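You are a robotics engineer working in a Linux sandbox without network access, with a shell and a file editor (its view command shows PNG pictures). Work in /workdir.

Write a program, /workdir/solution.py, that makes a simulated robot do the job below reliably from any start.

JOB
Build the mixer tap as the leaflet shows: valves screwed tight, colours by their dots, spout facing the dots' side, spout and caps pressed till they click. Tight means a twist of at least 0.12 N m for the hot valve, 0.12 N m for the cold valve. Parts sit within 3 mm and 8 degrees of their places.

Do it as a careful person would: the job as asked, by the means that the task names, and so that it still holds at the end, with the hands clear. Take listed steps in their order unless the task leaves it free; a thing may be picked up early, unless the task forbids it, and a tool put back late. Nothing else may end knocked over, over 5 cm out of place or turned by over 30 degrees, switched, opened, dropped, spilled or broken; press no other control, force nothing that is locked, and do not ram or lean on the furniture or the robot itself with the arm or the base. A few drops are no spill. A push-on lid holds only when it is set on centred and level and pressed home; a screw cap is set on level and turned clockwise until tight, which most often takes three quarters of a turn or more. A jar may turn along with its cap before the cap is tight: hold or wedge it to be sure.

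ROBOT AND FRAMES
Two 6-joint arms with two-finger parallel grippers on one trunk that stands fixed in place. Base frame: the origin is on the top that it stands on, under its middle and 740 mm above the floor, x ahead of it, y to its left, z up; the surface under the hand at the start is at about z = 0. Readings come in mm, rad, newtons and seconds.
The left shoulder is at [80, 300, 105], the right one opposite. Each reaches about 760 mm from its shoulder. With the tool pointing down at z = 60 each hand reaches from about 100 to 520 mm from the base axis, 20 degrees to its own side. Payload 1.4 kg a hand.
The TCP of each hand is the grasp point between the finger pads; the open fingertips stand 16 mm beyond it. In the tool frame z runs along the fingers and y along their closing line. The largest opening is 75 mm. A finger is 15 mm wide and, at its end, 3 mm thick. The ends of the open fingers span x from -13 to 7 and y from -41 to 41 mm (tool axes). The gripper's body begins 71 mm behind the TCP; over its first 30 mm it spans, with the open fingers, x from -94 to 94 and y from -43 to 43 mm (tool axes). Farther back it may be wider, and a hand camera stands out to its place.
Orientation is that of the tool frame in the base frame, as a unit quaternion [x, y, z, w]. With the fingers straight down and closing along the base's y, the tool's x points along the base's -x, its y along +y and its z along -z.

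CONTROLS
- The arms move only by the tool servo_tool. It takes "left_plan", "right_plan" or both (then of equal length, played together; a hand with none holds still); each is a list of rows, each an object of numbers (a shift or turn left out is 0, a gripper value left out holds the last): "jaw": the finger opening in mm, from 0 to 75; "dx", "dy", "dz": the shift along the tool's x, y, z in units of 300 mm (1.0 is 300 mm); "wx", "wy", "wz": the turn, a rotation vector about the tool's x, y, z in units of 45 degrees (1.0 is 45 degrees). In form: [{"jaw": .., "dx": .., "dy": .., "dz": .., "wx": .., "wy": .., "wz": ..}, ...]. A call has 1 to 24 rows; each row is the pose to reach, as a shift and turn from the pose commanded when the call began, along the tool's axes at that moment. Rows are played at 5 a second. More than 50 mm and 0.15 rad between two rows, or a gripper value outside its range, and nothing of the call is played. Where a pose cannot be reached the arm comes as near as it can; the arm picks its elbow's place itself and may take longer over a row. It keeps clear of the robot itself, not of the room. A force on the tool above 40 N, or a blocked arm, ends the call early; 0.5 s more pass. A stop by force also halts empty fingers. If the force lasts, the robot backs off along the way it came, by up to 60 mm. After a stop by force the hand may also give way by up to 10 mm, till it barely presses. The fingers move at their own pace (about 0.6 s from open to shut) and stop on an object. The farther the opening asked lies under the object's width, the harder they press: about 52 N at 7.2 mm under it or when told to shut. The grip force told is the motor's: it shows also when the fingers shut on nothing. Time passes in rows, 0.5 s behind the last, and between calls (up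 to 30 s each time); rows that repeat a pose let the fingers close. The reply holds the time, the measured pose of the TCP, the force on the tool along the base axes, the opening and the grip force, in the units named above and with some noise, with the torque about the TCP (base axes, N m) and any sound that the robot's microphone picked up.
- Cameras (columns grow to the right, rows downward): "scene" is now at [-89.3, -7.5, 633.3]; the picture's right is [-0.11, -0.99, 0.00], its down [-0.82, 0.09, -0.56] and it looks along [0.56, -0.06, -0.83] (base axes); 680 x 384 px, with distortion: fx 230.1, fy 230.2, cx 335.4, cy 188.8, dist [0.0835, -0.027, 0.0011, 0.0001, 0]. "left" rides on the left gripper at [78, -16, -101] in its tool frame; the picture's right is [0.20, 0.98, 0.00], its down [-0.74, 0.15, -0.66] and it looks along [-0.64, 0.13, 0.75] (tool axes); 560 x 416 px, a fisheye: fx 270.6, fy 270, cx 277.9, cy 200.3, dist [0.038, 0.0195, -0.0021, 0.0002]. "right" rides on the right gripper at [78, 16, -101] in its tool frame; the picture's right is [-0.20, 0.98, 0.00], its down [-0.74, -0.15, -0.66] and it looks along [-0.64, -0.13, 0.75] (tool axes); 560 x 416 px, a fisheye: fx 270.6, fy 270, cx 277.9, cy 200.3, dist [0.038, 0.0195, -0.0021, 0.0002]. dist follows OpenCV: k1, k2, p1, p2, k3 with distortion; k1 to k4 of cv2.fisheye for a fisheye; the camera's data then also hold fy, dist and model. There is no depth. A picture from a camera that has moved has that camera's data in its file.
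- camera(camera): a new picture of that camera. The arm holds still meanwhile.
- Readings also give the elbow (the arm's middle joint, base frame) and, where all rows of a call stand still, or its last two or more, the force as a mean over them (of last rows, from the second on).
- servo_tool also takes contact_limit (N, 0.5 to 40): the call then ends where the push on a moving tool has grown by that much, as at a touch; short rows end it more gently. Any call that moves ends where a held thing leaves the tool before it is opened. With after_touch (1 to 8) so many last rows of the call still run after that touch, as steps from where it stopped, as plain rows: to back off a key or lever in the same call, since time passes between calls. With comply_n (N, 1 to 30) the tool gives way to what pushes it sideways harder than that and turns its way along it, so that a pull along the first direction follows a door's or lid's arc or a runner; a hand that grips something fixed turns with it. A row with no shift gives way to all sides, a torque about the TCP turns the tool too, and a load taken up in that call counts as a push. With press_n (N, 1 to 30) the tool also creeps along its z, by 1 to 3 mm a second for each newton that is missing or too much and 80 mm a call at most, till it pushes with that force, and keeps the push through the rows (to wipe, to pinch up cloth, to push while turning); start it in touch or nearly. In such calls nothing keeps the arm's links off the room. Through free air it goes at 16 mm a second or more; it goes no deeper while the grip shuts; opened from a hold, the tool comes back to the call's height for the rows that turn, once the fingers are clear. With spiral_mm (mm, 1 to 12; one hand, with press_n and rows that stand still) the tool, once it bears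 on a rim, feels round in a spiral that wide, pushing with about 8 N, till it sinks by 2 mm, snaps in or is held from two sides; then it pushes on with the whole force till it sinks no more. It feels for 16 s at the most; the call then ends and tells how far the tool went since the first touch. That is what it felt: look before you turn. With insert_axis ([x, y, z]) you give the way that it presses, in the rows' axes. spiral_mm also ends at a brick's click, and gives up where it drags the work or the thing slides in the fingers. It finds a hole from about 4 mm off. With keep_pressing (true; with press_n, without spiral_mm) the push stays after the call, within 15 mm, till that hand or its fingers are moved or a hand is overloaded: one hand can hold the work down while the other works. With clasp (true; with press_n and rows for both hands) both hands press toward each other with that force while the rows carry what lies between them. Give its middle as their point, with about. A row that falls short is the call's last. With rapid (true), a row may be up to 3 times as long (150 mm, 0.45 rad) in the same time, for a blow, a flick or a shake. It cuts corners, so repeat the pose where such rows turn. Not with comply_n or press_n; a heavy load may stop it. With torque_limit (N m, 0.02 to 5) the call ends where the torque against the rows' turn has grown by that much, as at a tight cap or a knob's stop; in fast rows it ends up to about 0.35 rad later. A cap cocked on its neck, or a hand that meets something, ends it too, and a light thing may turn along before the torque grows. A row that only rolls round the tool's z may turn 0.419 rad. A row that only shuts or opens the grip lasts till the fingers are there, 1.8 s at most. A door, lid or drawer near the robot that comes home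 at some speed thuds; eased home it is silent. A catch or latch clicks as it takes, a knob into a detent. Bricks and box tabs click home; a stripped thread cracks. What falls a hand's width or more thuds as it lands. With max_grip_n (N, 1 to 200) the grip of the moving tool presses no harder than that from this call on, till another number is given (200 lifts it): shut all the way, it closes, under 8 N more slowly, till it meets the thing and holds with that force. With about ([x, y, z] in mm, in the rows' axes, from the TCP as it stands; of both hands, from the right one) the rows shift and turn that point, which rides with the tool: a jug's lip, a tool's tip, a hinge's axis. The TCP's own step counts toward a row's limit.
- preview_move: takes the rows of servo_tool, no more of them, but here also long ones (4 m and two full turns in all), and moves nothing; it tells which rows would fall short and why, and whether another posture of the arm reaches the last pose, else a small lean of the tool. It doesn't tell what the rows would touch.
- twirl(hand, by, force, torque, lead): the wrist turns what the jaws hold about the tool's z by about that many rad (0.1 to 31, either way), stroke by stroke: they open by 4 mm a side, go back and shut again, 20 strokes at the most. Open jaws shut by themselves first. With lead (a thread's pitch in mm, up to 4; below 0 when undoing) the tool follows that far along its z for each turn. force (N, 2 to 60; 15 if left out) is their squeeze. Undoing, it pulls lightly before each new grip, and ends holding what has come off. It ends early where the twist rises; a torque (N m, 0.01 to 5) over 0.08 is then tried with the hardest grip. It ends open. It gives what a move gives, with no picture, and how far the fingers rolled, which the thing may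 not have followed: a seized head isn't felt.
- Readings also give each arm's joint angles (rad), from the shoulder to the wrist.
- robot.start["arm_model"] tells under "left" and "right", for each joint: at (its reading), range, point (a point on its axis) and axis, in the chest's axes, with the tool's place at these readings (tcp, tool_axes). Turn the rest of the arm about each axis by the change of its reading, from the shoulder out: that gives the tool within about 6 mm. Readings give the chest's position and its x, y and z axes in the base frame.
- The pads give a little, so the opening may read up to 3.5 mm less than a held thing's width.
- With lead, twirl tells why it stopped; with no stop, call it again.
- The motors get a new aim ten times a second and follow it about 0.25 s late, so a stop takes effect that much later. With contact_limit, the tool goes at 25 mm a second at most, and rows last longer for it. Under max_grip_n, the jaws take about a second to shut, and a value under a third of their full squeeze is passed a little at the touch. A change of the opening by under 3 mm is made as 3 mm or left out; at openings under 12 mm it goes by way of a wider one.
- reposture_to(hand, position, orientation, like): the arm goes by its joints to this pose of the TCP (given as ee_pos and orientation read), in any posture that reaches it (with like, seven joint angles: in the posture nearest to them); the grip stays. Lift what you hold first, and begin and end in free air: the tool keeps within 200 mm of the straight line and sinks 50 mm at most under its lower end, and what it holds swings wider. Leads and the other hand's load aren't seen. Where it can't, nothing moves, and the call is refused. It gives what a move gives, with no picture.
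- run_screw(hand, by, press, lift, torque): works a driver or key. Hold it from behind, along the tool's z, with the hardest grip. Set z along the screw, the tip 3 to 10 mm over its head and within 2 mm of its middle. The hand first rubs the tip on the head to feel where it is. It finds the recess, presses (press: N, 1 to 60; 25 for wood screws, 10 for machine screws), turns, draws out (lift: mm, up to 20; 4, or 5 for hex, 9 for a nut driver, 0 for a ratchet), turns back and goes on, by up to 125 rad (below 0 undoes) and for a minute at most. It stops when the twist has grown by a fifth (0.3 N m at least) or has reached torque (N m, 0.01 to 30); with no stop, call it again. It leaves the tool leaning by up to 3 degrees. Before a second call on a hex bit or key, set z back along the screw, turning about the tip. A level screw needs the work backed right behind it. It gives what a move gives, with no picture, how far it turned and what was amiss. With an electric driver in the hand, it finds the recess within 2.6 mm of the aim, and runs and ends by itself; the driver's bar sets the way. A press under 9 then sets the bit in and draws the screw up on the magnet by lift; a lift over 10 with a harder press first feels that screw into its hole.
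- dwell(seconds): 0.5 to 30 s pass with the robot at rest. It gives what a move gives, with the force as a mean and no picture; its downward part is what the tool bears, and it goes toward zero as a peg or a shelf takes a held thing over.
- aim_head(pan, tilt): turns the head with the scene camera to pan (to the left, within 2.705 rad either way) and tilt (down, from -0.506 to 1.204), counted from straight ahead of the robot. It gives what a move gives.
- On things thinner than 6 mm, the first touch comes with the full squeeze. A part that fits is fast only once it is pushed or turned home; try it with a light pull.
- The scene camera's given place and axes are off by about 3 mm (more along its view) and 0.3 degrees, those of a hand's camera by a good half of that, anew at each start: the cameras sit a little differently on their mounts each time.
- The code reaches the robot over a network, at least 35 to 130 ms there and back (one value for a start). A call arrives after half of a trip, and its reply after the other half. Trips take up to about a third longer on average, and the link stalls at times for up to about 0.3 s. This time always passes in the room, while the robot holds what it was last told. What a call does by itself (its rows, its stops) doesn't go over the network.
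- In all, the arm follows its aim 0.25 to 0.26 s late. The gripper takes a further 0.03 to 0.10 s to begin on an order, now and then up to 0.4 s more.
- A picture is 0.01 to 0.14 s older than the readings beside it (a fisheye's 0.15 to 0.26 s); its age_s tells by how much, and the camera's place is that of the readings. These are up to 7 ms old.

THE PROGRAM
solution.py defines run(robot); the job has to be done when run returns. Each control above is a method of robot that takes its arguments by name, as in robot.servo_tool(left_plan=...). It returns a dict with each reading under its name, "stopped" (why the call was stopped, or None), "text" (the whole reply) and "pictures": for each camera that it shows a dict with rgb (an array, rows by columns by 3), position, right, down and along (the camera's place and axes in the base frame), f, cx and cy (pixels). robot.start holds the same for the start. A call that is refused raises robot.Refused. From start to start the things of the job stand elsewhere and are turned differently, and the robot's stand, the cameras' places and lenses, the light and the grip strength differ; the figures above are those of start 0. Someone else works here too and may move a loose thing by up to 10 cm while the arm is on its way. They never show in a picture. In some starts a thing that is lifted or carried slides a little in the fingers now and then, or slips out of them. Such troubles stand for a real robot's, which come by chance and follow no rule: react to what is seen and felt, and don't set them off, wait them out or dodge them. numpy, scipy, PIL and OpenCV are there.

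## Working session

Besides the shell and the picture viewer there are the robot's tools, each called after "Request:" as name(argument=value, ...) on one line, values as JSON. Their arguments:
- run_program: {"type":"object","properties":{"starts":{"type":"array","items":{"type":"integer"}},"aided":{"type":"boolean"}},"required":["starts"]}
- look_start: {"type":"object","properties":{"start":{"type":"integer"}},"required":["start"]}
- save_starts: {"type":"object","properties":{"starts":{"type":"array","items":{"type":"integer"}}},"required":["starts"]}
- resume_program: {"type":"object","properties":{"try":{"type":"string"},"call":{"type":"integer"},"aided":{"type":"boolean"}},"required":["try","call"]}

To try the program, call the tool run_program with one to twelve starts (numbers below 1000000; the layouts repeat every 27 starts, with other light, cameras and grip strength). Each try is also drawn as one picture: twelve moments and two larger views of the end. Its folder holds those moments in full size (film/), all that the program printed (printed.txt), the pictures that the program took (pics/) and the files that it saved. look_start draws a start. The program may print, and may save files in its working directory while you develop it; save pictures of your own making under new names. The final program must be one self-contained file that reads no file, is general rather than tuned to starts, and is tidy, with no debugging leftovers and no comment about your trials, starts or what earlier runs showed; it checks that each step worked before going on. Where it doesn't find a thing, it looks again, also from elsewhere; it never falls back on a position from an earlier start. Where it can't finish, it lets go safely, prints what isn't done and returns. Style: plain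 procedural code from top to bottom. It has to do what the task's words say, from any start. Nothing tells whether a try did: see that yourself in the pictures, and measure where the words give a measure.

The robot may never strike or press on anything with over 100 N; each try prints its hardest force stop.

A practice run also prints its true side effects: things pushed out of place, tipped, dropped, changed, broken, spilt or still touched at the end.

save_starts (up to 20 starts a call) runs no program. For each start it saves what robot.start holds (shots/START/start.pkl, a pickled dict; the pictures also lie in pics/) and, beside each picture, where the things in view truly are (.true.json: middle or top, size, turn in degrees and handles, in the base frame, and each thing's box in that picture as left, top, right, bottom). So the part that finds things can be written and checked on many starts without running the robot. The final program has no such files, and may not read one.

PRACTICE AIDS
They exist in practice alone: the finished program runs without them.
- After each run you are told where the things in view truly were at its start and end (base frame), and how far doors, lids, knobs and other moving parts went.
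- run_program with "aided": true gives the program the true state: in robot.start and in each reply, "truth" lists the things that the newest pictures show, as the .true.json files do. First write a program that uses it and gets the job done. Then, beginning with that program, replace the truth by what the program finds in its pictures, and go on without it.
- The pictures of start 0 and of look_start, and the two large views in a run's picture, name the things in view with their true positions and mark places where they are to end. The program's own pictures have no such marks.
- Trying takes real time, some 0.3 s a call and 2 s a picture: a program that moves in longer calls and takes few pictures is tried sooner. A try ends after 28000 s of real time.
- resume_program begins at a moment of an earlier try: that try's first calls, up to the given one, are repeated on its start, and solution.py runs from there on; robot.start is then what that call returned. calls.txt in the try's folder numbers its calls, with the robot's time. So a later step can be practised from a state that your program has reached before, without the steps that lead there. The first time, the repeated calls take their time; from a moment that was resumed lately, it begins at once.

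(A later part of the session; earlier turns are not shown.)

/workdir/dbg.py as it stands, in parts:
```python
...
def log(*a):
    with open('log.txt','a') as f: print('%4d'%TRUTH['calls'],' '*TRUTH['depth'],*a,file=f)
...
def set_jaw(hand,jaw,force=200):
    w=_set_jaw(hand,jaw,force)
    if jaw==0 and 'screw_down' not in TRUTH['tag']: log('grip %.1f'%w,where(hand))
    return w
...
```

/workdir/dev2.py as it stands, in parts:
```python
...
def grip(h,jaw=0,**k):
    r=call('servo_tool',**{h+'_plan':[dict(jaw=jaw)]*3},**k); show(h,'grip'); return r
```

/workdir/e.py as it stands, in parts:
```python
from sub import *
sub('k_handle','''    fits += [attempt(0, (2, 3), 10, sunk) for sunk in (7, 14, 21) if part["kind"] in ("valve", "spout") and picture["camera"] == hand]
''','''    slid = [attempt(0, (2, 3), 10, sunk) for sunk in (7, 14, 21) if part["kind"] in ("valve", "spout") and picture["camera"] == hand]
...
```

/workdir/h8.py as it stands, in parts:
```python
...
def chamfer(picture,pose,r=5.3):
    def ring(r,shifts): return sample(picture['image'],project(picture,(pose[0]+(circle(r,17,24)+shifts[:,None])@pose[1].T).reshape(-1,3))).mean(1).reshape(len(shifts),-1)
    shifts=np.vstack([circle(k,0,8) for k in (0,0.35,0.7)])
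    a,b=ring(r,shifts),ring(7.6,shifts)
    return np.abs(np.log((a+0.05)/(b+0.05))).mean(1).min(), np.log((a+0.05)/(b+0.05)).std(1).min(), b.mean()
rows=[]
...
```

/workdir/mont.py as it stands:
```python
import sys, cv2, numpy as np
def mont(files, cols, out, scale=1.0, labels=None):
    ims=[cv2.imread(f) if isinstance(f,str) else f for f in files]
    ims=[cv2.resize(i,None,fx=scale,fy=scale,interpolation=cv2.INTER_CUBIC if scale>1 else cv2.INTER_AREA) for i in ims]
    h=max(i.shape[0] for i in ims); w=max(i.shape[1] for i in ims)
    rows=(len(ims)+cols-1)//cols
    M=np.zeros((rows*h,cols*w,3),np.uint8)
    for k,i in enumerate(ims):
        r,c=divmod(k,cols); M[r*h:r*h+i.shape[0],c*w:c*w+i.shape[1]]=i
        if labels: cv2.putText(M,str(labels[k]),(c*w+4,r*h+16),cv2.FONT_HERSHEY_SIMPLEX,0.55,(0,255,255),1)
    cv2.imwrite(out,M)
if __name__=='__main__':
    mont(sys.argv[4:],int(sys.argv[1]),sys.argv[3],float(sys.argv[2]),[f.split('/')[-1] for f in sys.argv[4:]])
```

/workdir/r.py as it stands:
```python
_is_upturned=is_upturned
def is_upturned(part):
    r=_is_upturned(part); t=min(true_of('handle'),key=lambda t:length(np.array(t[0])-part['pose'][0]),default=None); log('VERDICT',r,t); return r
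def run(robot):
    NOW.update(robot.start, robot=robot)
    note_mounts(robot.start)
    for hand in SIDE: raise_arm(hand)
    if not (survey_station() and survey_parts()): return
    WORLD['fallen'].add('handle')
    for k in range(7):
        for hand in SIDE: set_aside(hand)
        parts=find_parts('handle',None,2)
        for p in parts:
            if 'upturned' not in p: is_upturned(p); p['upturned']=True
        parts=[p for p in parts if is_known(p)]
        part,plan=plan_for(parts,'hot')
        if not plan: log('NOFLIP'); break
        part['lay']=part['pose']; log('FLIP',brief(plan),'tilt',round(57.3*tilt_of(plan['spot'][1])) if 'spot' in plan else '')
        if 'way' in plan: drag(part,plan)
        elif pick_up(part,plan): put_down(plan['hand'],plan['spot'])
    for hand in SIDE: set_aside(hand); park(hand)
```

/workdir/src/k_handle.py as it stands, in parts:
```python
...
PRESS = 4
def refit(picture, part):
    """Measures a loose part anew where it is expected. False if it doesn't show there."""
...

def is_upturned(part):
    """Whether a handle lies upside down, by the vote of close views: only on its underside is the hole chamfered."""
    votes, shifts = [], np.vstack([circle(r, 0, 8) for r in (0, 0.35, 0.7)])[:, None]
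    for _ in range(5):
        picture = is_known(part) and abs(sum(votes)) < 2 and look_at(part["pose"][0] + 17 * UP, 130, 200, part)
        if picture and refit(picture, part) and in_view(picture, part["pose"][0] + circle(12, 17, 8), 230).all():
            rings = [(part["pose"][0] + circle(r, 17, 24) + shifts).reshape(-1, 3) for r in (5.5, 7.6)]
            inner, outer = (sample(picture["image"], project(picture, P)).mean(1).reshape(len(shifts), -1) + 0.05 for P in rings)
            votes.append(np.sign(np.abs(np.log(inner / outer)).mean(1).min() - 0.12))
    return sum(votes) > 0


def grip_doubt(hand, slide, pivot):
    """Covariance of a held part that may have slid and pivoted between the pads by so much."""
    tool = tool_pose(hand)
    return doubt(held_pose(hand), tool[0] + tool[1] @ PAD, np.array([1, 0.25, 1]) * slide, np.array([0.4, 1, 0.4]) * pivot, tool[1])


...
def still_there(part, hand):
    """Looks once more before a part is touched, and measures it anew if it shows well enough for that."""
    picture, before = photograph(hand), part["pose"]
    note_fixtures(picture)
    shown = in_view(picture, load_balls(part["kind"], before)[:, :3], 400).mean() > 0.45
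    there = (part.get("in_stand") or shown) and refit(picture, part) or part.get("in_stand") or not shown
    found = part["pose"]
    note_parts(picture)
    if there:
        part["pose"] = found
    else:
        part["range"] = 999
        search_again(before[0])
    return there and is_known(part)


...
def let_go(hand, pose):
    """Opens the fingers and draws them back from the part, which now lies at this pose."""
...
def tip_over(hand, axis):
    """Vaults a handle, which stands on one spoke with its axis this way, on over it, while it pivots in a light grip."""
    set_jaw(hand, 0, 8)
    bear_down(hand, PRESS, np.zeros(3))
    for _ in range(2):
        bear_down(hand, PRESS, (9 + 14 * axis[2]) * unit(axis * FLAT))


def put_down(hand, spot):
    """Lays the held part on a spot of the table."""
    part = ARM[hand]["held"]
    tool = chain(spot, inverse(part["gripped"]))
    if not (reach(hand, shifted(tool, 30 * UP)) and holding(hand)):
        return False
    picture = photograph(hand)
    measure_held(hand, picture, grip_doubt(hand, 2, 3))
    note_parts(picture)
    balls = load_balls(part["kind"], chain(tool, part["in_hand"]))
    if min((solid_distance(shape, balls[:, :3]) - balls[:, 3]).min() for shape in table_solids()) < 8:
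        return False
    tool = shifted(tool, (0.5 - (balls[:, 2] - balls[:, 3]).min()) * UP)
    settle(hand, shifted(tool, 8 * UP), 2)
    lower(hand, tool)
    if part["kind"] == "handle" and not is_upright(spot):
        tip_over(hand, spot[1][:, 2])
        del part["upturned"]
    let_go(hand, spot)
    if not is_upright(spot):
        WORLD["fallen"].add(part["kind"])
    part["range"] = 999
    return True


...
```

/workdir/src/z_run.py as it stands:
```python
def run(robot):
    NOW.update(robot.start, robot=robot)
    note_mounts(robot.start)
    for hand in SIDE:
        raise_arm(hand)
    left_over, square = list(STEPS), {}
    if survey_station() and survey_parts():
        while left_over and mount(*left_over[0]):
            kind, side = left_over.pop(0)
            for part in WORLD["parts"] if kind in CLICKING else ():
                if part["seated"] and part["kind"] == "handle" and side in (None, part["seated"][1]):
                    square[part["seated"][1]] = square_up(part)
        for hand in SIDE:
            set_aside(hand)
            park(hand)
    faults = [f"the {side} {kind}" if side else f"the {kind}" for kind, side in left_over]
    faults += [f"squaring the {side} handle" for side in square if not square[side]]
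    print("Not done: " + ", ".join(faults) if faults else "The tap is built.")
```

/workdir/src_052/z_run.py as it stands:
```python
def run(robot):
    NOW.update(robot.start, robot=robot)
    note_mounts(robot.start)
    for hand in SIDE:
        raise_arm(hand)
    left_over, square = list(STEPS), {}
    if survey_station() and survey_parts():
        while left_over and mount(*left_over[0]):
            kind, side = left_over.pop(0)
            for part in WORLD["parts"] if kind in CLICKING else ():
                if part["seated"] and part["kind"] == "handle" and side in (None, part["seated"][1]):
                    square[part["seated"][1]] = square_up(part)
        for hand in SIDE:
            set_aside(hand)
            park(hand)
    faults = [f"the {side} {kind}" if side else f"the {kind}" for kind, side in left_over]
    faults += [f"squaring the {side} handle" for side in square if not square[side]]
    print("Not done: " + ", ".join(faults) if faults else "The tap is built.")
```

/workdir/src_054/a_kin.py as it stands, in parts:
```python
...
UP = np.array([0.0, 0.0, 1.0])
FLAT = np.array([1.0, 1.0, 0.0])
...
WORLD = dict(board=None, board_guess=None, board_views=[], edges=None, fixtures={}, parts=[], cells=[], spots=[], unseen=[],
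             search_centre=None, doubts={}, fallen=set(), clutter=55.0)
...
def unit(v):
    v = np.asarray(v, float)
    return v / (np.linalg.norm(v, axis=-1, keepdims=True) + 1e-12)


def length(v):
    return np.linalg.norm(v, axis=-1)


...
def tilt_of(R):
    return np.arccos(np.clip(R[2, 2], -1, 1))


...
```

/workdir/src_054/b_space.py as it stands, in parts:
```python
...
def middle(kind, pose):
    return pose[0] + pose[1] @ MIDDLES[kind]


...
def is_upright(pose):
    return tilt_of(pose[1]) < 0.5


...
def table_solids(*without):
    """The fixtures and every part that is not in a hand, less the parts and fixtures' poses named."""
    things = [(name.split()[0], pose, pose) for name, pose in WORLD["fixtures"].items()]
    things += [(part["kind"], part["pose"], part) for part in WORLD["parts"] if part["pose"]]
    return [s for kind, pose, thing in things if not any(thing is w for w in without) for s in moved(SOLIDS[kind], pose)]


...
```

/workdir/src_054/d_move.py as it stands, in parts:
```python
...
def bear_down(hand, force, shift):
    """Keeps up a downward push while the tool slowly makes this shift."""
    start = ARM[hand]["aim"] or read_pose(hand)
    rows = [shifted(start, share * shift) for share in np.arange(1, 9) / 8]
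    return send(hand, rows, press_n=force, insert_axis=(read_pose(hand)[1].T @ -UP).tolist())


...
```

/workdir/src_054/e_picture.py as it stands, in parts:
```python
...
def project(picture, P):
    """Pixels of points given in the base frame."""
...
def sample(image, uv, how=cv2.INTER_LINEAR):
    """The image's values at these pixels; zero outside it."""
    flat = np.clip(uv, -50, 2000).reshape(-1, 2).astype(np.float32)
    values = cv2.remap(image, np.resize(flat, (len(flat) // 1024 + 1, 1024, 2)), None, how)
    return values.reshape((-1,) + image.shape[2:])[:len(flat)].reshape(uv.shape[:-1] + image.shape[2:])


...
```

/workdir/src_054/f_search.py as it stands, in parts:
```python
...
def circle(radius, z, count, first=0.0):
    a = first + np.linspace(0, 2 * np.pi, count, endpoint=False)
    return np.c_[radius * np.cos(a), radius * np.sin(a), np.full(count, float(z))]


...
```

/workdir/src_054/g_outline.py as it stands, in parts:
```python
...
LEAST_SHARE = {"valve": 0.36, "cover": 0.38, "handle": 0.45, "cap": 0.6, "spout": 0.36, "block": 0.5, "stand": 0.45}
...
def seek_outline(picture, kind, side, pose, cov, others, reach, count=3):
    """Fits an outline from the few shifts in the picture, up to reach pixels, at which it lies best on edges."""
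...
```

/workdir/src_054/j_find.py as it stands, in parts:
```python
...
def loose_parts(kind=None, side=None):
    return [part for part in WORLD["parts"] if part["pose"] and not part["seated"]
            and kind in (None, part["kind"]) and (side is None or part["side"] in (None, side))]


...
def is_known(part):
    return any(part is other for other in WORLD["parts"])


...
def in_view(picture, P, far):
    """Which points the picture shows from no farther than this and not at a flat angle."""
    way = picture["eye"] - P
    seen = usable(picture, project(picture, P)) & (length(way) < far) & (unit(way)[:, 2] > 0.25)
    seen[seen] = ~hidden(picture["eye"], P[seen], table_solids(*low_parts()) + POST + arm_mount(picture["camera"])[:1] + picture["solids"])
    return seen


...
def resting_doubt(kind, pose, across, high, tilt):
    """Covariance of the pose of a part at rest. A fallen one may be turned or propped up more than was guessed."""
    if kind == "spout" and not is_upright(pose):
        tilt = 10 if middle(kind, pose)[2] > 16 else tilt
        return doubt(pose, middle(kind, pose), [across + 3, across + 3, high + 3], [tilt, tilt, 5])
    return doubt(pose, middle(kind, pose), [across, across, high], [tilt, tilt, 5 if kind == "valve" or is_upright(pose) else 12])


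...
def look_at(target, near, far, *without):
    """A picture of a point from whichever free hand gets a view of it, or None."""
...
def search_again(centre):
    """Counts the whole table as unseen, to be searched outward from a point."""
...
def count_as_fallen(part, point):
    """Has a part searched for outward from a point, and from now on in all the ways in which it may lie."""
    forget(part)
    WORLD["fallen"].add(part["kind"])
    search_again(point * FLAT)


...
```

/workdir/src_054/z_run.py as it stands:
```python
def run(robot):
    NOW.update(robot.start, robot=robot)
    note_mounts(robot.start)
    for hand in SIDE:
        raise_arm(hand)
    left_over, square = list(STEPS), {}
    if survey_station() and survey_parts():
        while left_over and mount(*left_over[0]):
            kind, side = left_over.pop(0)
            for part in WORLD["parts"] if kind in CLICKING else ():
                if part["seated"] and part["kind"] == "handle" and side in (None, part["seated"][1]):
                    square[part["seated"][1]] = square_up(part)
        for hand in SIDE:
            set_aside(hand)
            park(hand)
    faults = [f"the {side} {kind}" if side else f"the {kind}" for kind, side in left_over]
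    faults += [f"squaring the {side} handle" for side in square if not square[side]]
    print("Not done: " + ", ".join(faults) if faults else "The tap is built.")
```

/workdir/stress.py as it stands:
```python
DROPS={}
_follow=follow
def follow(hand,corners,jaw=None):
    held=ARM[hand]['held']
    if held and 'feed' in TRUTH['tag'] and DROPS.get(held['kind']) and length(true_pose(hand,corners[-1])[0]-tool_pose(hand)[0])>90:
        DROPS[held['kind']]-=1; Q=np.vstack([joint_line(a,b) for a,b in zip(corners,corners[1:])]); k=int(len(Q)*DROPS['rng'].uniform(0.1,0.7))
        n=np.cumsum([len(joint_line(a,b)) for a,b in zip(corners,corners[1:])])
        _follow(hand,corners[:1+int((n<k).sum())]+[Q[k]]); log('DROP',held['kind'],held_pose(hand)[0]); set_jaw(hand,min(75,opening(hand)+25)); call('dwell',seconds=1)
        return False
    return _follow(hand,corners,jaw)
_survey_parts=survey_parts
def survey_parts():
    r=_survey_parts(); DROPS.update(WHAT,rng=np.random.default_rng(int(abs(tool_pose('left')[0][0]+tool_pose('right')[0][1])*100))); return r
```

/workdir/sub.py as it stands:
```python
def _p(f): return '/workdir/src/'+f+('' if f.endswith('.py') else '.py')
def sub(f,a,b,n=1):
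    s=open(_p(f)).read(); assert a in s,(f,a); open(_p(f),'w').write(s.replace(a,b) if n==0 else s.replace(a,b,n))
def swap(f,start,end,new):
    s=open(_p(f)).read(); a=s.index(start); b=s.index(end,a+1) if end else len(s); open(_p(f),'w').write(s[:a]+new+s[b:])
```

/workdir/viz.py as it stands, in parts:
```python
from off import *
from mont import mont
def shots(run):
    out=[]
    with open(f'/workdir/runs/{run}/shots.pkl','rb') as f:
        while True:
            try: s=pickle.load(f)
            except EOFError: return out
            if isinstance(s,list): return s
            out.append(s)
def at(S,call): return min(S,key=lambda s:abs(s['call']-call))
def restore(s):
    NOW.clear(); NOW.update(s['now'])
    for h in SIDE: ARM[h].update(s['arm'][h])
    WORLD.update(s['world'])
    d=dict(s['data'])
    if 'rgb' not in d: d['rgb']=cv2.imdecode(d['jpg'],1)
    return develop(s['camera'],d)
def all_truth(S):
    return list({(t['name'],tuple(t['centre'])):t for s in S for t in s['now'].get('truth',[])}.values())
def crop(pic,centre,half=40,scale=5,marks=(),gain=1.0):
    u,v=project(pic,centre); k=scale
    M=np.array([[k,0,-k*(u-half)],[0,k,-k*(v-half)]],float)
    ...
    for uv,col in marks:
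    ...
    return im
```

View /workdir/v1.png

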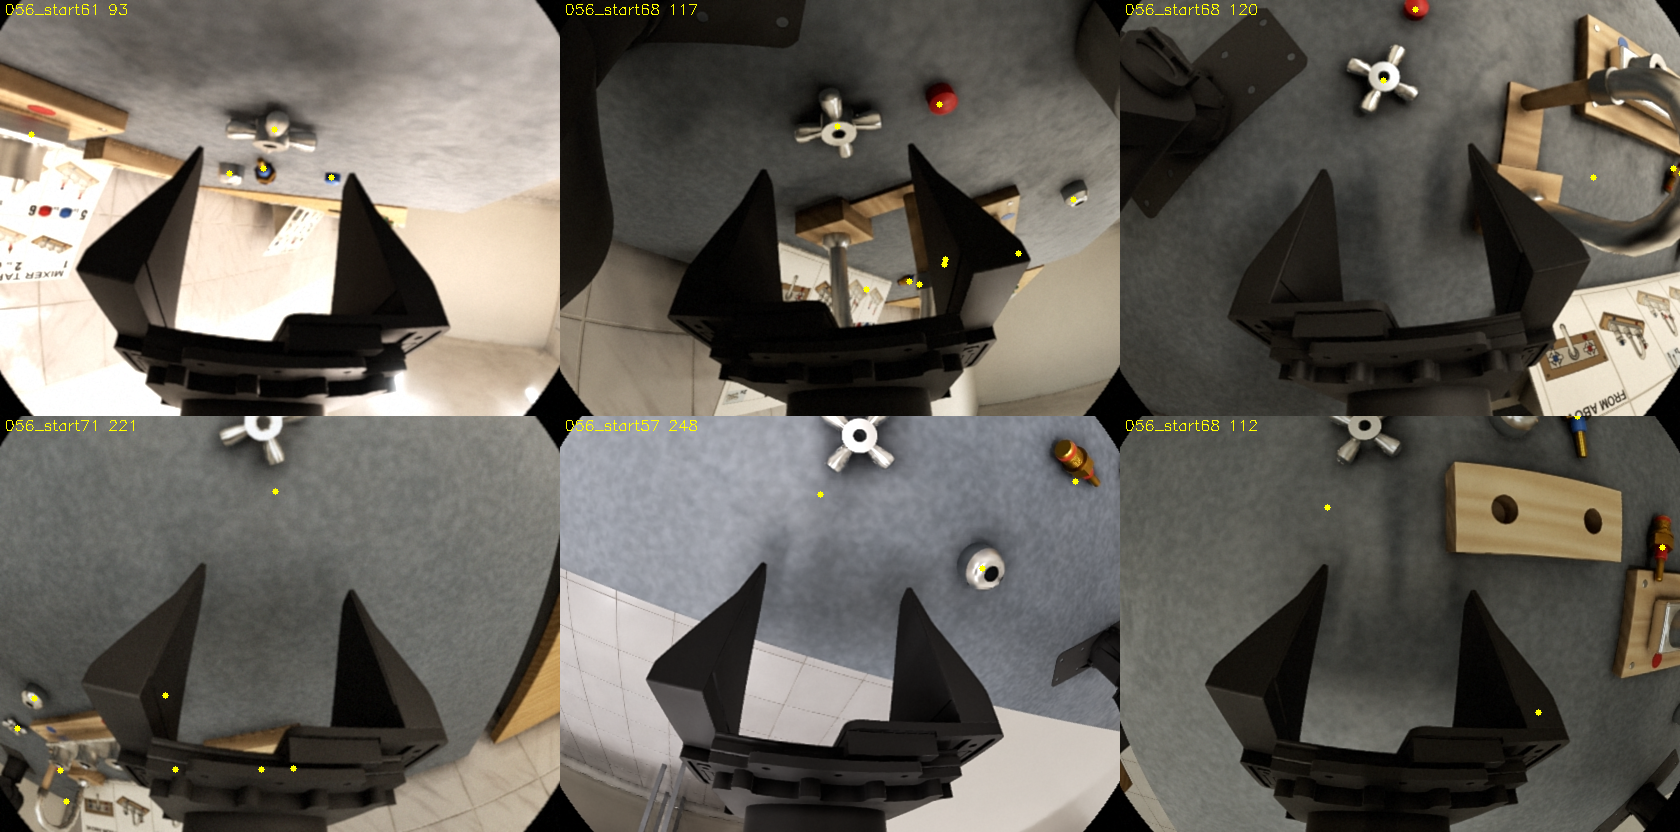

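```bash
cd /workdir; cat > e1.py <<'E'
from sub import *
swap('k_handle','def is_upturned','def grip_doubt','''def is_upturned(part):
    """Whether close views show a handle lying upside down: only on its underside is the hole chamfered."""
    contrasts, shifts = [], np.vstack([circle(r, 0, 8) for r in (0, 0.35, 0.7)])[:, None]
    for _ in range(5):
        picture = is_known(part) and len(contrasts) < 3 and look_at(part["pose"][0] + 17 * UP, 130, 200, part)
        if picture and refit(picture, part) and in_view(picture, part["pose"][0] + circle(12, 17, 8), 230).all():
            rings = [(part["pose"][0] + circle(r, 17, 24) + shifts).reshape(-1, 3) for r in (5.2, 7.6)]
            inner, outer = (sample(picture["image"], project(picture, P)).mean(1).reshape(len(shifts), -1) + 0.15 for P in rings)
            contrasts.append(np.abs(np.log(inner / outer)).mean(1).min())
    return sum(contrasts) > 0.115 * len(contrasts)


''')
sub('k_handle','''    if part["kind"] == "handle" and not is_upright(spot):
        tip_over(hand, spot[1][:, 2])
        del part["upturned"]
    let_go(hand, spot)
    if not is_upright(spot):
''','''    on_edge = part["kind"] == "handle" and not is_upright(spot)
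    if on_edge:
        tip_over(hand, spot[1][:, 2])
    let_go(hand, spot)
    if on_edge:
        count_as_fallen(part, spot[0] + 45 * spot[1][:, 2])
    elif not is_upright(spot):
''')
sub('k_handle','''if it shows well enough for that."""
    picture, before''','''if it shows well enough for that.

    One that was missed at this place before, and has since been seen not to have moved, isn't missed again."""
    picture, before''')
sub('k_handle','''    there = (part.get("in_stand") or shown) and refit(picture, part) or part.get("in_stand") or not shown
''','''    trusted = part.get("in_stand") or not shown or length(before[0] - part.get("missed_at", np.inf)) < 8
    there = (part.get("in_stand") or shown) and refit(picture, part) or trusted
''')
sub('k_handle','''        part["range"] = 999
        search_again(before[0])''','''        part.update(range=999, missed_at=before[0])
        search_again(before[0])''')
sub('k_handle','''axis this way, on over it, while it pivots in a light grip."""
    set_jaw(hand, 0, 8)
    bear_down(hand, PRESS, np.zeros(3))
    for _ in range(2):
        bear_down(hand, PRESS, (9 + 14 * axis[2]) * unit(axis * FLAT))''','''axis this way, on over it, while it pivots in a light grip."""
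    set_jaw(hand, 0, 8)
    for step in (0, 9.5, 9.5):
        bear_down(hand, PRESS, step * unit(axis * FLAT))''')
E
python3 e1.py; sed -i 's/(a+0.05)\/(b+0.05)/(a+0.15)\/(b+0.15)/g' h8.py;  python3 h8.py $(ls runs | grep "^056_start") | sed 's/t  0/t0/' | awk '{print $1,$2,$3,$9}' | sort -k1,1 -k4,4n | awk '{printf "%s:%s ",$1,$4}'; python3 - <<'E'
from viz import *
s=at(shots('056_start68'),117); pic=restore(s); p=[p for p in WORLD['parts'] if p['kind']=='handle'][0]
for w in (1,2):
    f=seek_outline(pic,'handle',None,p['pose'],resting_doubt('handle',p['pose'],6*w,2*w,1),table_solids(p),20*w,4); print(f['share'],f['support'],f['pose'][0])
s=at(shots('056_start61'),93); pic=restore(s); p=[p for p in WORLD['parts'] if p['kind']=='handle'][0]
for w in (0.5,1,2):
    f=seek_outline(pic,'handle',None,p['pose'],resting_doubt('handle',p['pose'],6*w,2*w,1),table_solids(p),20*w,4); print(f['share'],f['support'],f['pose'][0])
print(LEAST_SHARE)
E
```

```text
t0:0.01 t0:0.02 t0:0.02 t0:0.02 t0:0.03 t0:0.03 t0:0.03 t0:0.03 t0:0.03 t0:0.04 t0:0.04 t0:0.04 t0:0.04 t0:0.04 t0:0.04 t0:0.04 t0:0.04 t0:0.04 t0:0.05 t0:0.05 t0:0.05 t0:0.05 t0:0.05 t0:0.05 t0:0.05 t0:0.05 t0:0.05 t0:0.05 t0:0.06 t0:0.06 t0:0.06 t0:0.06 t0:0.06 t0:0.07 t0:0.07 t0:0.07 t0:0.07 t0:0.08 t0:0.08 t0:0.08 t0:0.08 t0:0.08 t0:0.08 t0:0.09 t0:0.09 t0:0.10 t0:0.11 t180:0.09 t180:0.10 t180:0.13 t180:0.14 t180:0.16 t180:0.16 t180:0.16 t180:0.17 t180:0.17 t180:0.17 t180:0.19 t180:0.22 t180:0.22 t180:0.23 t180:0.23 t180:0.24 t180:0.25 t180:0.26 t180:0.26 t180:0.30 t180:0.30 t180:0.33 t180:0.36 t180:0.36 t180:0.37 t180:0.42 t180:0.44 t180:0.55 t180:0.64 0.43129066282455764 69.00650605192922 [ 143.07 -166.62   -2.31]
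0.43755349812100197 70.00855969936032 [ 143.44 -166.47   -2.78]
0.37841662814987675 54.87041108173213 [341.89 349.88   0.34]
0.38077280539951325 56.35437519912796 [341.61 349.79   0.47]
0.38954075674442135 56.09386897119667 [340.66 349.63   0.7 ]
{'valve': 0.36, 'cover': 0.38, 'handle': 0.45, 'cap': 0.6, 'spout': 0.36, 'block': 0.5, 'stand': 0.45}
```

```bash
cd /workdir; (cat stress.py; echo; echo "WHAT=dict(cover=1,cap=1,handle=1,valve=1)"; cat src/z_run.py) > r.py; ./mk.sh r.py; cat summ.py
```

```text
import sys,glob,re
fz=0
for d in sorted(sum([glob.glob('/workdir/runs/'+a+'*') for a in sys.argv[1:]],[]),key=lambda d:(d.split('/')[-1][:3],int(d.split('start')[1]))):
    try: L=open(d+'/log.txt').read().split('\n')
    except Exception: print(d,'no log'); continue
    out=[]; cur=None; head=[]
    for l in L:
        t=l[5:].strip(); n=l[:4].strip()
        if t.startswith('mount ->'): cur.append('' if 'True' in t else 'FAILED'); continue
        if t.startswith('mount '): cur=[n+':'+'-'.join(w[:2] for w in t.split()[1:])]; out.append(cur); continue
        c=cur if cur is not None else head
        if t.startswith('calibrate') and 'False' in t: c.append('NOCAL')
        elif t.startswith('survey') and 'False' in t: c.append('NOSURVEY')
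        elif t.startswith('plan_for'): c.append('NOPLAN' if 'None]' in t.split('->')[1][-8:] else t.split('plan ')[1][0].upper()+('~' if 'spot' in t else ''))
        elif t.startswith('STOP'): c.append('' if 'torque' in t or 'it sank' in t else 'reach@'+n if 'out of reach' in t else 'STOP@%s(%s)'%(n,re.sub(r'.*hand\): ','',t)[:22]))
        elif t.startswith('SOUND'): c.append(t[13:])
        elif t.startswith('PRESS'): c.append('p'+t.split()[1])
        elif t.startswith('look_at'): c.append('o' if 'pic' in t else 'x')
        elif t.startswith('lower') and 'False' in t: c.append('held@'+n if ' 6 [' in t or l.startswith('    ') and 0 else '')
        elif t.startswith('nudge_up'): c.append('miss@'+n)
        elif t.startswith('board None'): c.append('b?')
        elif t.startswith('measure_held') and 'False' in t: c.append('h?')
        elif t.startswith('off_seat'): v=t.split('->')[1].strip(' []').split(','); c.append('z'+v[0][:4]+('/%.0f'%(57.3*float(v[1])) if len(v)>1 and ('handle' in t or 'spout' in t) else ''))
        elif t.startswith('square_up') and '->' not in t: cur=[n+':sq-'+t.split()[1][:2]]; out.append(cur)
        elif t.startswith('square_up'): pass
        elif t.startswith('observe'): c.append(('h?' if ' own ' in t else 'c?') if '-> None' in t else '')
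        elif t.startswith('push'): fz=max(globals().get('fz',0),float(t.split('F [')[1].split(']')[0].split()[2]))
        elif t.startswith('press_home'): c.append('F%d'%fz if '->' in t else ''); fz=0
        elif t.startswith('face_front'): c.append('true'+t.split(' y')[-1][:7].strip("']") if '->' in t else '')
        elif t.startswith('watch'): c.append('w' if '-> True' in t else 'nw')
        elif re.search(r'-> (False|None)',t) and not t.startswith(('set_aside','inspect','drag','put_in_place')): c.append(t.split()[0]+'!'+n)
        elif t.startswith(('drag','press_again','take_again')) and '->' not in t: c.append(t.split()[0]+'@'+n)
        elif 'Error' in l: c.append(l[:100])
        elif t.startswith('cpu'): head.append('calls %s cpu %d'%(n,float(t.split()[1])))
    f=lambda c:re.sub(r'\b([ox])( \1)+\b',lambda m:m[1]+str(len(m[0])//2+1),' '.join(w for w in c if w))
    print(d.split('/')[-1],f(head),'|',' | '.join(f(c) for c in out))
```

Request:
run_program(starts=[77,78,79,80,81,82,83,84], aided=true)

```text
start 77: the program ran to its end; ended at 1049 s after 459 calls; force stops 0; side effects: none; picture: runs/057_start77/film.png
truly, at the start (base frame, mm): valve cover middle [139.0, 516.0, 13.0], turned 179.0 degrees; cross handle middle [-33.0, 482.0, 9.0], turned -53.0 degrees; valve cover middle [150.0, -43.0, 13.0], turned 99.0 degrees; cross handle middle [358.0, -25.0, 9.0], turned -117.0 degrees; hot valve middle [364.0, 358.0, 11.0], turned -154.0 degrees; index cap middle [273.0, 12.0, 6.0], turned -137.0 degrees; cold valve middle [399.0, 534.0, 11.0], turned -139.0 degrees; index cap middle [214.0, 589.0, 6.0], turned -88.0 degrees; spout middle [357.0, 110.0, 88.0], turned -90.0 degrees; tap leaflet middle [582.0, 222.0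, 133.0], turned -89.0 degrees
truly, at the end (base frame, mm): valve cover middle [250.0, 385.0, 75.0], turned 89.0 degrees; cross handle middle [-33.0, 482.0, 9.0], turned -53.0 degrees; valve cover middle [282.0, 28.0, 13.0], turned 3.0 degrees; cross handle middle [358.0, -25.0, 9.0], turned -117.0 degrees; hot valve middle [250.0, 385.0, 77.0], turned 131.0 degrees; index cap middle [291.0, -36.0, 6.0], turned -152.0 degrees; cold valve middle [250.0, 235.0, 77.0], turned -137.0 degrees; spout middle [205.0, 310.0, 123.0], turned -90.0 degrees
Not done: the cold cover, the hot handle, the cold handle, the hot cap, the cold cap, the spout

start 78: the program ran to its end; ended at 1700 s after 777 calls; force stops 0; side effects: none; picture: runs/057_start78/film.png
truly, at the start (base frame, mm): valve cover middle [192.0, 381.0, 13.0], turned 164.0 degrees; cross handle middle [255.0, 542.0, 9.0], turned 3.0 degrees; valve cover middle [126.0, -73.0, 13.0], turned -8.0 degrees; cross handle middle [331.0, 141.0, 9.0], turned 31.0 degrees; hot valve middle [423.0, 371.0, 11.0], turned 29.0 degrees; index cap middle [-66.0, 85.0, 6.0], turned -144.0 degrees; cold valve middle [354.0, 463.0, 11.0], turned 0.0 degrees; index cap middle [444.0, 448.0, 6.0], turned -147.0 degrees; spout middle [189.0, 37.0, 88.0], turned -135.0 degrees; tap leaflet middle [446.0, 2.0, 133.0], turned -139.0 degrees
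truly, at the end (base frame, mm): valve cover middle [308.0, 307.0, 75.0], turned -137.0 degrees; cross handle middle [255.0, 542.0, 9.0], turned 3.0 degrees; valve cover middle [269.0, 106.0, 13.0], turned 163.0 degrees; cross handle middle [331.0, 141.0, 9.0], turned 31.0 degrees; index cap middle [-66.0, 85.0, 6.0], turned -144.0 degrees; cold valve middle [202.0, 202.0, 77.0], turned -45.0 degrees; index cap middle [444.0, 448.0, 6.0], turned -147.0 degrees; spout middle [222.0, 286.0, 123.0], turned -134.0 degrees
Not done: the cold cover, the hot handle, the cold handle, the hot cap, the cold cap, the spout

start 79: the program ran to its end; ended at 4035 s after 1274 calls; force stops 0; side effects: mixer cold cover on the floor; picture: runs/057_start79/film.png
truly, at the start (base frame, mm): valve cover middle [500.0, 117.0, 13.0], turned -80.0 degrees; cross handle middle [191.0, 219.0, 9.0], turned -7.0 degrees; valve cover middle [158.0, -64.0, 13.0], turned -77.0 degrees; cross handle middle [405.0, 22.0, 9.0], turned 159.0 degrees; hot valve middle [567.0, 97.0, 11.0], turned 43.0 degrees; index cap middle [145.0, -162.0, 6.0], turned -146.0 degrees; cold valve middle [638.0, 188.0, 11.0], turned -130.0 degrees; index cap middle [551.0, 341.0, 6.0], turned -47.0 degrees; spout middle [260.0, -104.0, 88.0], turned -135.0 degrees; tap leaflet middle [587.0, -131.0, 133.0], turned -136.0 degrees
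truly, at the end (base frame, mm): valve cover middle [379.0, 166.0, 75.0], turned -97.0 degrees; cross handle middle [191.0, 219.0, 9.0], turned -7.0 degrees; cross handle middle [405.0, 22.0, 9.0], turned 159.0 degrees; index cap middle [145.0, -162.0, 6.0], turned -146.0 degrees; cold valve middle [272.0, 60.0, 77.0], turned 164.0 degrees; index cap middle [551.0, 341.0, 6.0], turned -47.0 degrees; spout middle [293.0, 145.0, 123.0], turned -135.0 degrees
Not done: the cold cover, the hot handle, the cold handle, the hot cap, the cold cap, the spout

start 80: the program ran to its end; ended at 2464 s after 1069 calls; force stops 0; side effects: none; picture: runs/057_start80/film.png
truly, at the start (base frame, mm): valve cover middle [517.0, 583.0, 13.0], turned 24.0 degrees; cross handle middle [402.0, 92.0, 9.0], turned -82.0 degrees; valve cover middle [330.0, 49.0, 13.0], turned 24.0 degrees; cross handle middle [280.0, -14.0, 9.0], turned 140.0 degrees; hot valve middle [496.0, 173.0, 11.0], turned -5.0 degrees; index cap middle [51.0, -80.0, 6.0], turned -153.0 degrees; cold valve middle [650.0, 177.0, 11.0], turned -119.0 degrees; index cap middle [487.0, 513.0, 6.0], turned 34.0 degrees; spout middle [224.0, -69.0, 88.0], turned -135.0 degrees; tap leaflet middle [520.0, -88.0, 133.0], turned -138.0 degrees
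truly, at the end (base frame, mm): valve cover middle [343.0, 201.0, 75.0], turned -96.0 degrees; cross handle middle [343.0, 202.0, 97.0], turned -136.0 degrees; valve cover middle [237.0, 96.0, 75.0], turned 0.0 degrees; cross handle middle [236.0, 95.0, 98.0], turned 136.0 degrees; index cap middle [237.0, 95.0, 113.0], turned -56.0 degrees; spout middle [260.0, 179.0, 123.0], turned -135.0 degrees
The tap is built.

start 81: the program ran to its end; ended at 5557 s after 1828 calls; force stops 0; side effects: none; picture: runs/057_start81/film.png
truly, at the start (base frame, mm): valve cover middle [269.0, 278.0, 13.0], turned -43.0 degrees; cross handle middle [773.0, 263.0, 9.0], turned 146.0 degrees; valve cover middle [363.0, 332.0, 13.0], turned 164.0 degrees; cross handle middle [153.0, 114.0, 9.0], turned 32.0 degrees; hot valve middle [514.0, 249.0, 11.0], turned -153.0 degrees; index cap middle [148.0, -147.0, 6.0], turned 49.0 degrees; cold valve middle [562.0, 321.0, 11.0], turned -90.0 degrees; index cap middle [496.0, 410.0, 6.0], turned -43.0 degrees; spout middle [295.0, -69.0, 88.0], turned -135.0 degrees; tap leaflet middle [565.0, 35.0, 133.0], turned -139.0 degrees
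truly, at the end (base frame, mm): valve cover middle [414.0, 202.0, 75.0], turned -33.0 degrees; cross handle middle [414.0, 201.0, 97.0], turned -136.0 degrees; valve cover middle [308.0, 95.0, 75.0], turned 100.0 degrees; cross handle middle [307.0, 95.0, 98.0], turned 43.0 degrees; index cap middle [496.0, 410.0, 6.0], turned -43.0 degrees; spout middle [295.0, -69.0, 88.0], turned -135.0 degrees
Not done: the hot cap, the cold cap, the spout

start 82: the program ran to its end; ended at 2161 s after 1032 calls; force stops 0; side effects: none; picture: runs/057_start82/film.png
truly, at the start (base frame, mm): valve cover middle [399.0, 325.0, 13.0], turned -24.0 degrees; cross handle middle [599.0, 221.0, 9.0], turned -46.0 degrees; valve cover middle [303.0, -82.0, 13.0], turned -9.0 degrees; cross handle middle [175.0, 197.0, 9.0], turned -112.0 degrees; hot valve middle [396.0, 221.0, 11.0], turned -8.0 degrees; index cap middle [-62.0, -72.0, 6.0], turned 146.0 degrees; cold valve middle [477.0, 367.0, 11.0], turned -41.0 degrees; index cap middle [525.0, 437.0, 6.0], turned -129.0 degrees; spout middle [189.0, -104.0, 88.0], turned -135.0 degrees; tap leaflet middle [565.0, -37.0, 133.0], turned -131.0 degrees
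truly, at the end (base frame, mm): valve cover middle [308.0, 166.0, 75.0], turned -10.0 degrees; cross handle middle [307.0, 166.0, 97.0], turned -47.0 degrees; valve cover middle [202.0, 61.0, 75.0], turned 84.0 degrees; cross handle middle [201.0, 60.0, 97.0], turned 133.0 degrees; index cap middle [308.0, 166.0, 113.0], turned -6.0 degrees; index cap middle [202.0, 60.0, 113.0], turned 140.0 degrees; spout middle [224.0, 143.0, 123.0], turned -134.0 degrees
The tap is built.

start 83: the program ran to its end; ended at 1959 s after 936 calls; force stops 0; side effects: none; picture: runs/057_start83/film.png
truly, at the start (base frame, mm): valve cover middle [204.0, 343.0, 13.0], turned -14.0 degrees; cross handle middle [621.0, 505.0, 9.0], turned -169.0 degrees; valve cover middle [393.0, 363.0, 13.0], turned 147.0 degrees; cross handle middle [152.0, -65.0, 9.0], turned -36.0 degrees; hot valve middle [491.0, 320.0, 11.0], turned -56.0 degrees; index cap middle [153.0, 24.0, 6.0], turned 124.0 degrees; cold valve middle [648.0, 328.0, 11.0], turned 115.0 degrees; index cap middle [429.0, 450.0, 6.0], turned -3.0 degrees; spout middle [260.0, -33.0, 88.0], turned -135.0 degrees; tap leaflet middle [604.0, 28.0, 133.0], turned -137.0 degrees
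truly, at the end (base frame, mm): valve cover middle [379.0, 237.0, 75.0], turned -161.0 degrees; cross handle middle [378.0, 237.0, 97.0], turned 133.0 degrees; valve cover middle [272.0, 130.0, 75.0], turned 70.0 degrees; cross handle middle [272.0, 131.0, 98.0], turned 135.0 degrees; index cap middle [272.0, 131.0, 113.0], turned -153.0 degrees; spout middle [295.0, 214.0, 123.0], turned -135.0 degrees
The tap is built.

start 84: the program ran to its end; ended at 1964 s after 859 calls; force stops 0; side effects: none; picture: runs/057_start84/film.png
truly, at the start (base frame, mm): valve cover middle [266.0, 515.0, 13.0], turned -18.0 degrees; cross handle middle [192.0, 396.0, 9.0], turned -83.0 degrees; valve cover middle [82.0, 38.0, 13.0], turned 178.0 degrees; cross handle middle [324.0, 97.0, 9.0], turned -170.0 degrees; hot valve middle [326.0, 392.0, 11.0], turned -126.0 degrees; index cap middle [14.0, -175.0, 6.0], turned 123.0 degrees; cold valve middle [563.0, 352.0, 11.0], turned -64.0 degrees; index cap middle [588.0, 456.0, 6.0], turned 50.0 degrees; spout middle [189.0, -33.0, 88.0], turned -135.0 degrees; tap leaflet middle [530.0, 37.0, 133.0], turned -145.0 degrees
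truly, at the end (base frame, mm): valve cover middle [320.0, 365.0, 13.0], turned 125.0 degrees; cross handle middle [192.0, 396.0, 9.0], turned -83.0 degrees; valve cover middle [308.0, 237.0, 75.0], turned -123.0 degrees; cross handle middle [324.0, 97.0, 9.0], turned -170.0 degrees; hot valve middle [308.0, 237.0, 77.0], turned -134.0 degrees; index cap middle [14.0, -175.0, 6.0], turned 123.0 degrees; cold valve middle [202.0, 131.0, 77.0], turned 150.0 degrees; index cap middle [588.0, 456.0, 6.0], turned 50.0 degrees; spout middle [189.0, -33.0, 88.0], turned -135.0 degrees
Not done: the cold cover, the hot handle, the cold handle, the hot cap, the cold cap, the spout
```

```bash
cd /workdir; python3 summ.py 057 | cut -c1-1100; grep -H "DROP" runs/057_*/log.txt | cut -c10-80
```

```text
057_start77 o16 calls 459 cpu 135 | 102:va-ho L~ o L feed!143 o5 L z0.07 | 237:va-co L z-0.2 | 316:co-ho L STOP@333(the held thing left th) feed!335 L z-1.1 | 383:co-co o2 NOPLAN | 388:sp-No-Tr R w o z-0.3/-1 NOPLAN o NOPLAN o NOPLAN o2 NOPLAN o NOPLAN o2 NOPLAN o NOPLAN o NOPLAN o NOPLAN FAILED
057_start78 o18 calls 777 cpu 288 | 108:va-ho L~ o L feed!151 o L z0.14 | 231:va-co L~ o L miss@289 feed!292 o R~ STOP@327(the held thing left th) put_down!327 o L~ o R w miss@397 z0.08 | 464:co-ho L thud feed!484 L z-0.6 | 529:co-co o2 L pick_up!536 o3 NOPLAN | 547:sp-No-Tr R w miss@582 miss@600 miss@616 o z-0.2/1 NOPLAN o R drag@646 p4 o NOPLAN o2 L miss@716 feed!719 feed!724 feed!729 o NOPLAN o NOPLAN o2 NOPLAN o4 NOPLAN o NOPLAN o NOPLAN o2 NOPLAN FAILED
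057_start79 o6 calls 1274 cpu 1007 | 77:va-ho L~ o L feed!117 o L~ h? h? o L w miss@175 z0.30 | 243:va-co L held@256 h? miss@283 z-0.1 | 345:co-ho L thud thud feed!363 thud, thud, thud, thud L z-0.2 | 412:co-co o12 R drag@463 p4 p4 o R drag@475 p4 p4 o43 L drag@658 refit!661 o8 L drag@696 p4 p4 o3 R drag@716 refit!719 o15 R drag@759 refit!761 o26 NOPLAN | 834:sp-No-Tr R w o z0.62/-0 NOPLAN o17 back_out!941 back_out!941 o21 NOPLAN o9 L refit!1067 pick_up!1067 o35 R~ refit!1167 pick_up!1167 o NOPLAN o7 R drag@1192 p4 p4 o NOPLAN o2 L drag@1213 p4 o2 NOPLAN o NOPLAN o5 NOPLAN o8 NOPLAN o NOPLAN FAILED
057_start80 o35 calls 1069 cpu 359 | 195:va-ho L~ o L feed!235 o L~ h? h? o L w z-0.2 | 347:va-co L~ pick_up!359 o L~ h? h? o R z0.14 | 466:co-ho L feed!482 L pick_up!486 L drag@486 p4 p4 p4 p4 p4 p4 p4 o L z-0.4 | 559:co-co o L z-0.5 | 609:ha-ho L thud feed!623 o6 is_upturned!644 L w z0.16/-2 | 690:ha-co L~ p4 p4 p4 o4 R~ p4 p4 p4 o4 is_upturned!766 R z-0.7/-1 | 815:ca-ho L h? feed!834 o L held@855 pick_up!858 o L w c? w snap F17 z-2.9 | 919:sq-ha o z0.04/-1 o z-0.0/-0 | 924:ca-co L w snap F0 z-2.7 | 959:sq-ha o z0.23/0 o z0.10/1 | 964:sp-No R w w z0.96/-4 w z2.68/4 w z1.44/-2 w z2.94/0 true1 t1 snap F18 z-1.6/-0 | 1037:sq-ha o z-0.0/-0 o z-0.0/-0 | 1044:sq-ha o z0.22/-7 o z0.22/-7 take_again@1050 o z0.01/1 o z0.19/0
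057_start81 o3 calls 1828 cpu 1158 | 69:va-ho L~ h? h? o L feed!109 o L z0.01 | 184:va-co L~ o L z0.46 | 299:co-ho L feed!314 L STOP@328(the held thing left th) feed!328 L STOP@342(the held thing left th) feed!342 o L z-0.0 | 393:co-co L z-0.0 | 440:ha-ho L thud feed!457 o3 L drag@465 p4 p4 p4 p4 p4 p4 o L~ o L~ p4 p4 p4 o4 L~ p4 p4 p4 o4 is_upturned!586 L STOP@599(the held thing left th) feed!599 o4 R~ refit!616 pick_up!616 o R~ p4 p4 p4 reach@648 o2 refit!659 is_upturned!659 o3 L~ o R~ p4 p4 p4 reach@724 o4 is_upturned!740 L z-0.3/-2 | 782:ha-co o4 L~ p4 p4 p4 o4 is_upturned!832 R w z-0.8/0 | 880:ca-ho L held@894 thud feed!902 o59 x o69 x o17 x o81 x o15 FAILED
057_start82 o4 calls 1032 cpu 329 | 74:va-ho L~ o L feed!114 o L w z0.19 | 204:va-co L~ o L w miss@265 feed!269 o L w z-0.2 | 381:co-ho L thud feed!397 L z-0.3 | 445:co-co o R z-0.6 | 494:ha-ho L feed!512 o3 is_upturned!521 L refit!523 pick_up!523 o3 is_upturned!530 L refit!533 pick_up!533 o L pick_up!539 L drag@539 p4 p4 p4 p4 p4 p4 o L w z-0.8/-1 | 605:ha-co o22 R~ refit!672 pick_up!672 o R~ p4 p4 p4 o4 is_upturned!717 L miss@746 miss@762 miss@779 z-0.3/-2 | 806:ca-ho R thud feed!824 o L drag@828 p4 p4 p4 o L w w snap F18 z-0.8 | 907:sq-ha o z-0.1/-2 o z0.22/-2 | 912:ca-co L w snap F12 z-1.1 | 958:sq-ha o z0.22/-1 o z-0.0/-1 | 962:sp-No R w w z1.98/0 true0 t1 snap F12 z-0.9/0 | 1018:sq-ha o z0.10/-2 o z0.05/-2 | 1025:sq-ha o z-0.1/-1 o z0.15/-1
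057_start83 o29 calls 936 cpu 293 | 154:va-ho L~ o L feed!194 o L~ pick_up!209 o L~ o L z-0.1 | 309:va-co L~ o L z-0.5 | 416:co-ho L feed!431 L STOP@442(the held thing left th) pick_up!443 o L z-0.9 | 494:co-co o2 L z-0.4 | 550:ha-ho L thud feed!566 o3 is_upturned!574 L w z-0.1/-2 | 626:ha-co o5 is_upturned!645 L w c? zNone o z-1.3/3 | 695:ca-ho L thud feed!711 o L drag@714 p4 p4 o L w snap F21 z-0.9 | 775:sq-ha o z-0.0/5 o z-0.0/6 take_again@781 o z-0.0/-2 o z0.03/-2 | 801:ca-co L w h? snap F12 z-0.8 | 846:sq-ha o z0.08/-0 o z-0.2/-1 | 851:sp-No R w w z1.43/1 true0 t0 snap F23 z-2.0/1 | 921:sq-ha o z0.07/-1 o z-0.1/-2 | 928:sq-ha o z0.04/3 o z-0.1/1
057_start84 o37 calls 859 cpu 368 | 185:va-ho L h? feed!199 o L z0.05 | 276:va-co L~ o L w miss@335 feed!339 o L w w miss@393 miss@410 feed!414 o L w miss@466 feed!470 o L w miss@521 w feed!527 o L w miss@579 feed!583 o L w w miss@635 miss@652 feed!656 o L w z0.23 | 754:co-ho L thud feed!769 L z0.31 | 816:co-co o3 L drag@822 p4 p4 o2 NOPLAN o NOPLAN o NOPLAN o NOPLAN o NOPLAN o NOPLAN o NOPLAN o NOPLAN o NOPLAN FAILED
start77/log.txt: 141     DROP valve [327.5 411.   99.7]
start77/log.txt: 333     DROP cover [211.3  72.2 109. ]
start78/log.txt: 149     DROP valve [313.4 419.   89.9]
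start78/log.txt: 482     DROP cover [283.2  26.  156. ]
start79/log.txt: 115     DROP valve [422.3 191.9  83.7]
start79/log.txt: 361     DROP cover [272.2  33.8 148.4]
start80/log.txt: 233     DROP valve [392.3 284.2  62.1]
start80/log.txt: 480     DROP cover [351.1  68.3  45.6]
start80/log.txt: 621     DROP handle [399.9 136.3 100.6]
start80/log.txt: 832     DROP cap [  97.2 -116.8   70.6]
start81/log.txt: 107     DROP valve [462.4 241.5  74.1]
start81/log.txt: 312     DROP cover [296.  257.7  45.9]
start81/log.txt: 455     DROP handle [295.5 110.9 145.1]
start81/log.txt: 900     DROP cap [341.  -86.5 202.6]
start82/log.txt: 112     DROP valve [400.9 139.   74.1]
start82/log.txt: 395     DROP cover [321.7  42.3  91.6]
start82/log.txt: 510     DROP handle [232.8 170.8  92.9]
start82/log.txt: 822     DROP cap [ 75.7 -41.2 232.5]
start83/log.txt: 192     DROP valve [373.  411.4  80.7]
start83/log.txt: 429     DROP cover [402.5 280.  100.8]
start83/log.txt: 564     DROP handle [302.3  18.2 188.5]
start83/log.txt: 709     DROP cap [184.3  50.8 123.6]
start84/log.txt: 197     DROP valve [353.2 402.7  77.2]
start84/log.txt: 767     DROP cover [319.5 363.4  95.7]
```

```bash
cd /workdir; cat > v2.py <<'E'
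from viz import *
ims=[]
for run,call,kind in [a.split(':') for a in sys.argv[1:]]:
    s=at(shots(run),int(call)); pic=restore(s); im=pic['rgb'][...,::-1].copy()
    for p in WORLD['parts']:
        if p['pose'] and not p['seated']:
            u=project(pic,middle(p['kind'],p['pose']))
            if np.isfinite(u).all() and abs(u).max()<2000: cv2.circle(im,(int(u[0]),int(u[1])),2,(0,255,255),-1)
    cv2.putText(im,'%s %d'%(run,s['call']),(4,14),0,0.5,(0,255,255),1); ims.append(cv2.resize(im,(560,416)))
    print(run,s['call'],[(middle(kind,p['pose']).round(),round(57.3*tilt_of(p['pose'][1]))) for p in loose_parts(kind)],[(t['centre'],t['tilt']) for t in s['now']['truth'] if kind in t['name']])
ims+=[np.zeros_like(ims[0])]*(-len(ims)%3)
cv2.imwrite('v1.png',np.vstack([np.hstack(ims[i:i+3]) for i in range(0,len(ims),3)]))
E
grep -h "look_at" runs/057_start77/log.txt | tail -3 | cut -c1-100;  grep -h "look_at" runs/057_start78/log.txt | tail -3| cut -c1-100; grep -h "look_at" runs/057_start84/log.txt | tail -3| cut -c1-100; python3 v2.py 057_start77:387:cover 057_start77:450:cover 057_start78:546:cover 057_start78:770:cover 057_start84:821:cover 057_start84:850:cover
```

```text
 453    look_at [284.8  29.1  14.4] 150 240  cover [284.7  29.1  27.4] t180 -> pic 
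 455    look_at [285.2  29.7  14.1] 150 240  cover [285.1  29.7  27.1] t180 -> pic 
 457    look_at [284.2  30.6  13.7] 150 240  cover [284.2  30.7  26.7] t180 -> pic 
 770    look_at [273.3 105.3  14.1] 150 240  cover [273.4 105.2  27.1] t180 -> pic 
 773    look_at [272.6 105.   14.4] 150 240  cover [272.6 105.   27.4] t180 -> pic 
 775    look_at [272.6 105.   14.4] 200 300.00  cover [272.6 105.   27.4] t180 -> pic 
 852    look_at [318.1 365.2  14.2] 150 240  cover [318.1 365.2  27.2] t180 -> pic 
 855    look_at [319.2 365.1  13.6] 150 240  cover [319.  365.1  26.6] t179 -> pic 
 857    look_at [320.  365.6  13.3] 150 240  cover [320.  365.6  26.3] t180 -> pic 
057_start77 388 [] [([282.0, 28.0, 13.0], 180)]
057_start77 449 [(array([285.,  29.,  14.]), 180)] [([250.0, 385.0, 75.0], 0), ([282.0, 28.0, 13.0], 180)]
057_start78 547 [] []
057_start78 770 [(array([273., 105.,  14.]), 180)] [([308.0, 307.0, 75.0], 0), ([269.0, 106.0, 13.0], 180)]
057_start84 820 [(array([378.,  29.,  19.]), 90)] [([295.0, 378.0, 19.0], 90), ([308.0, 237.0, 75.0], 0)]
057_start84 850 [(array([320., 365.,  13.]), 180)] [([320.0, 365.0, 13.0], 180), ([308.0, 237.0, 75.0], 0)]
```

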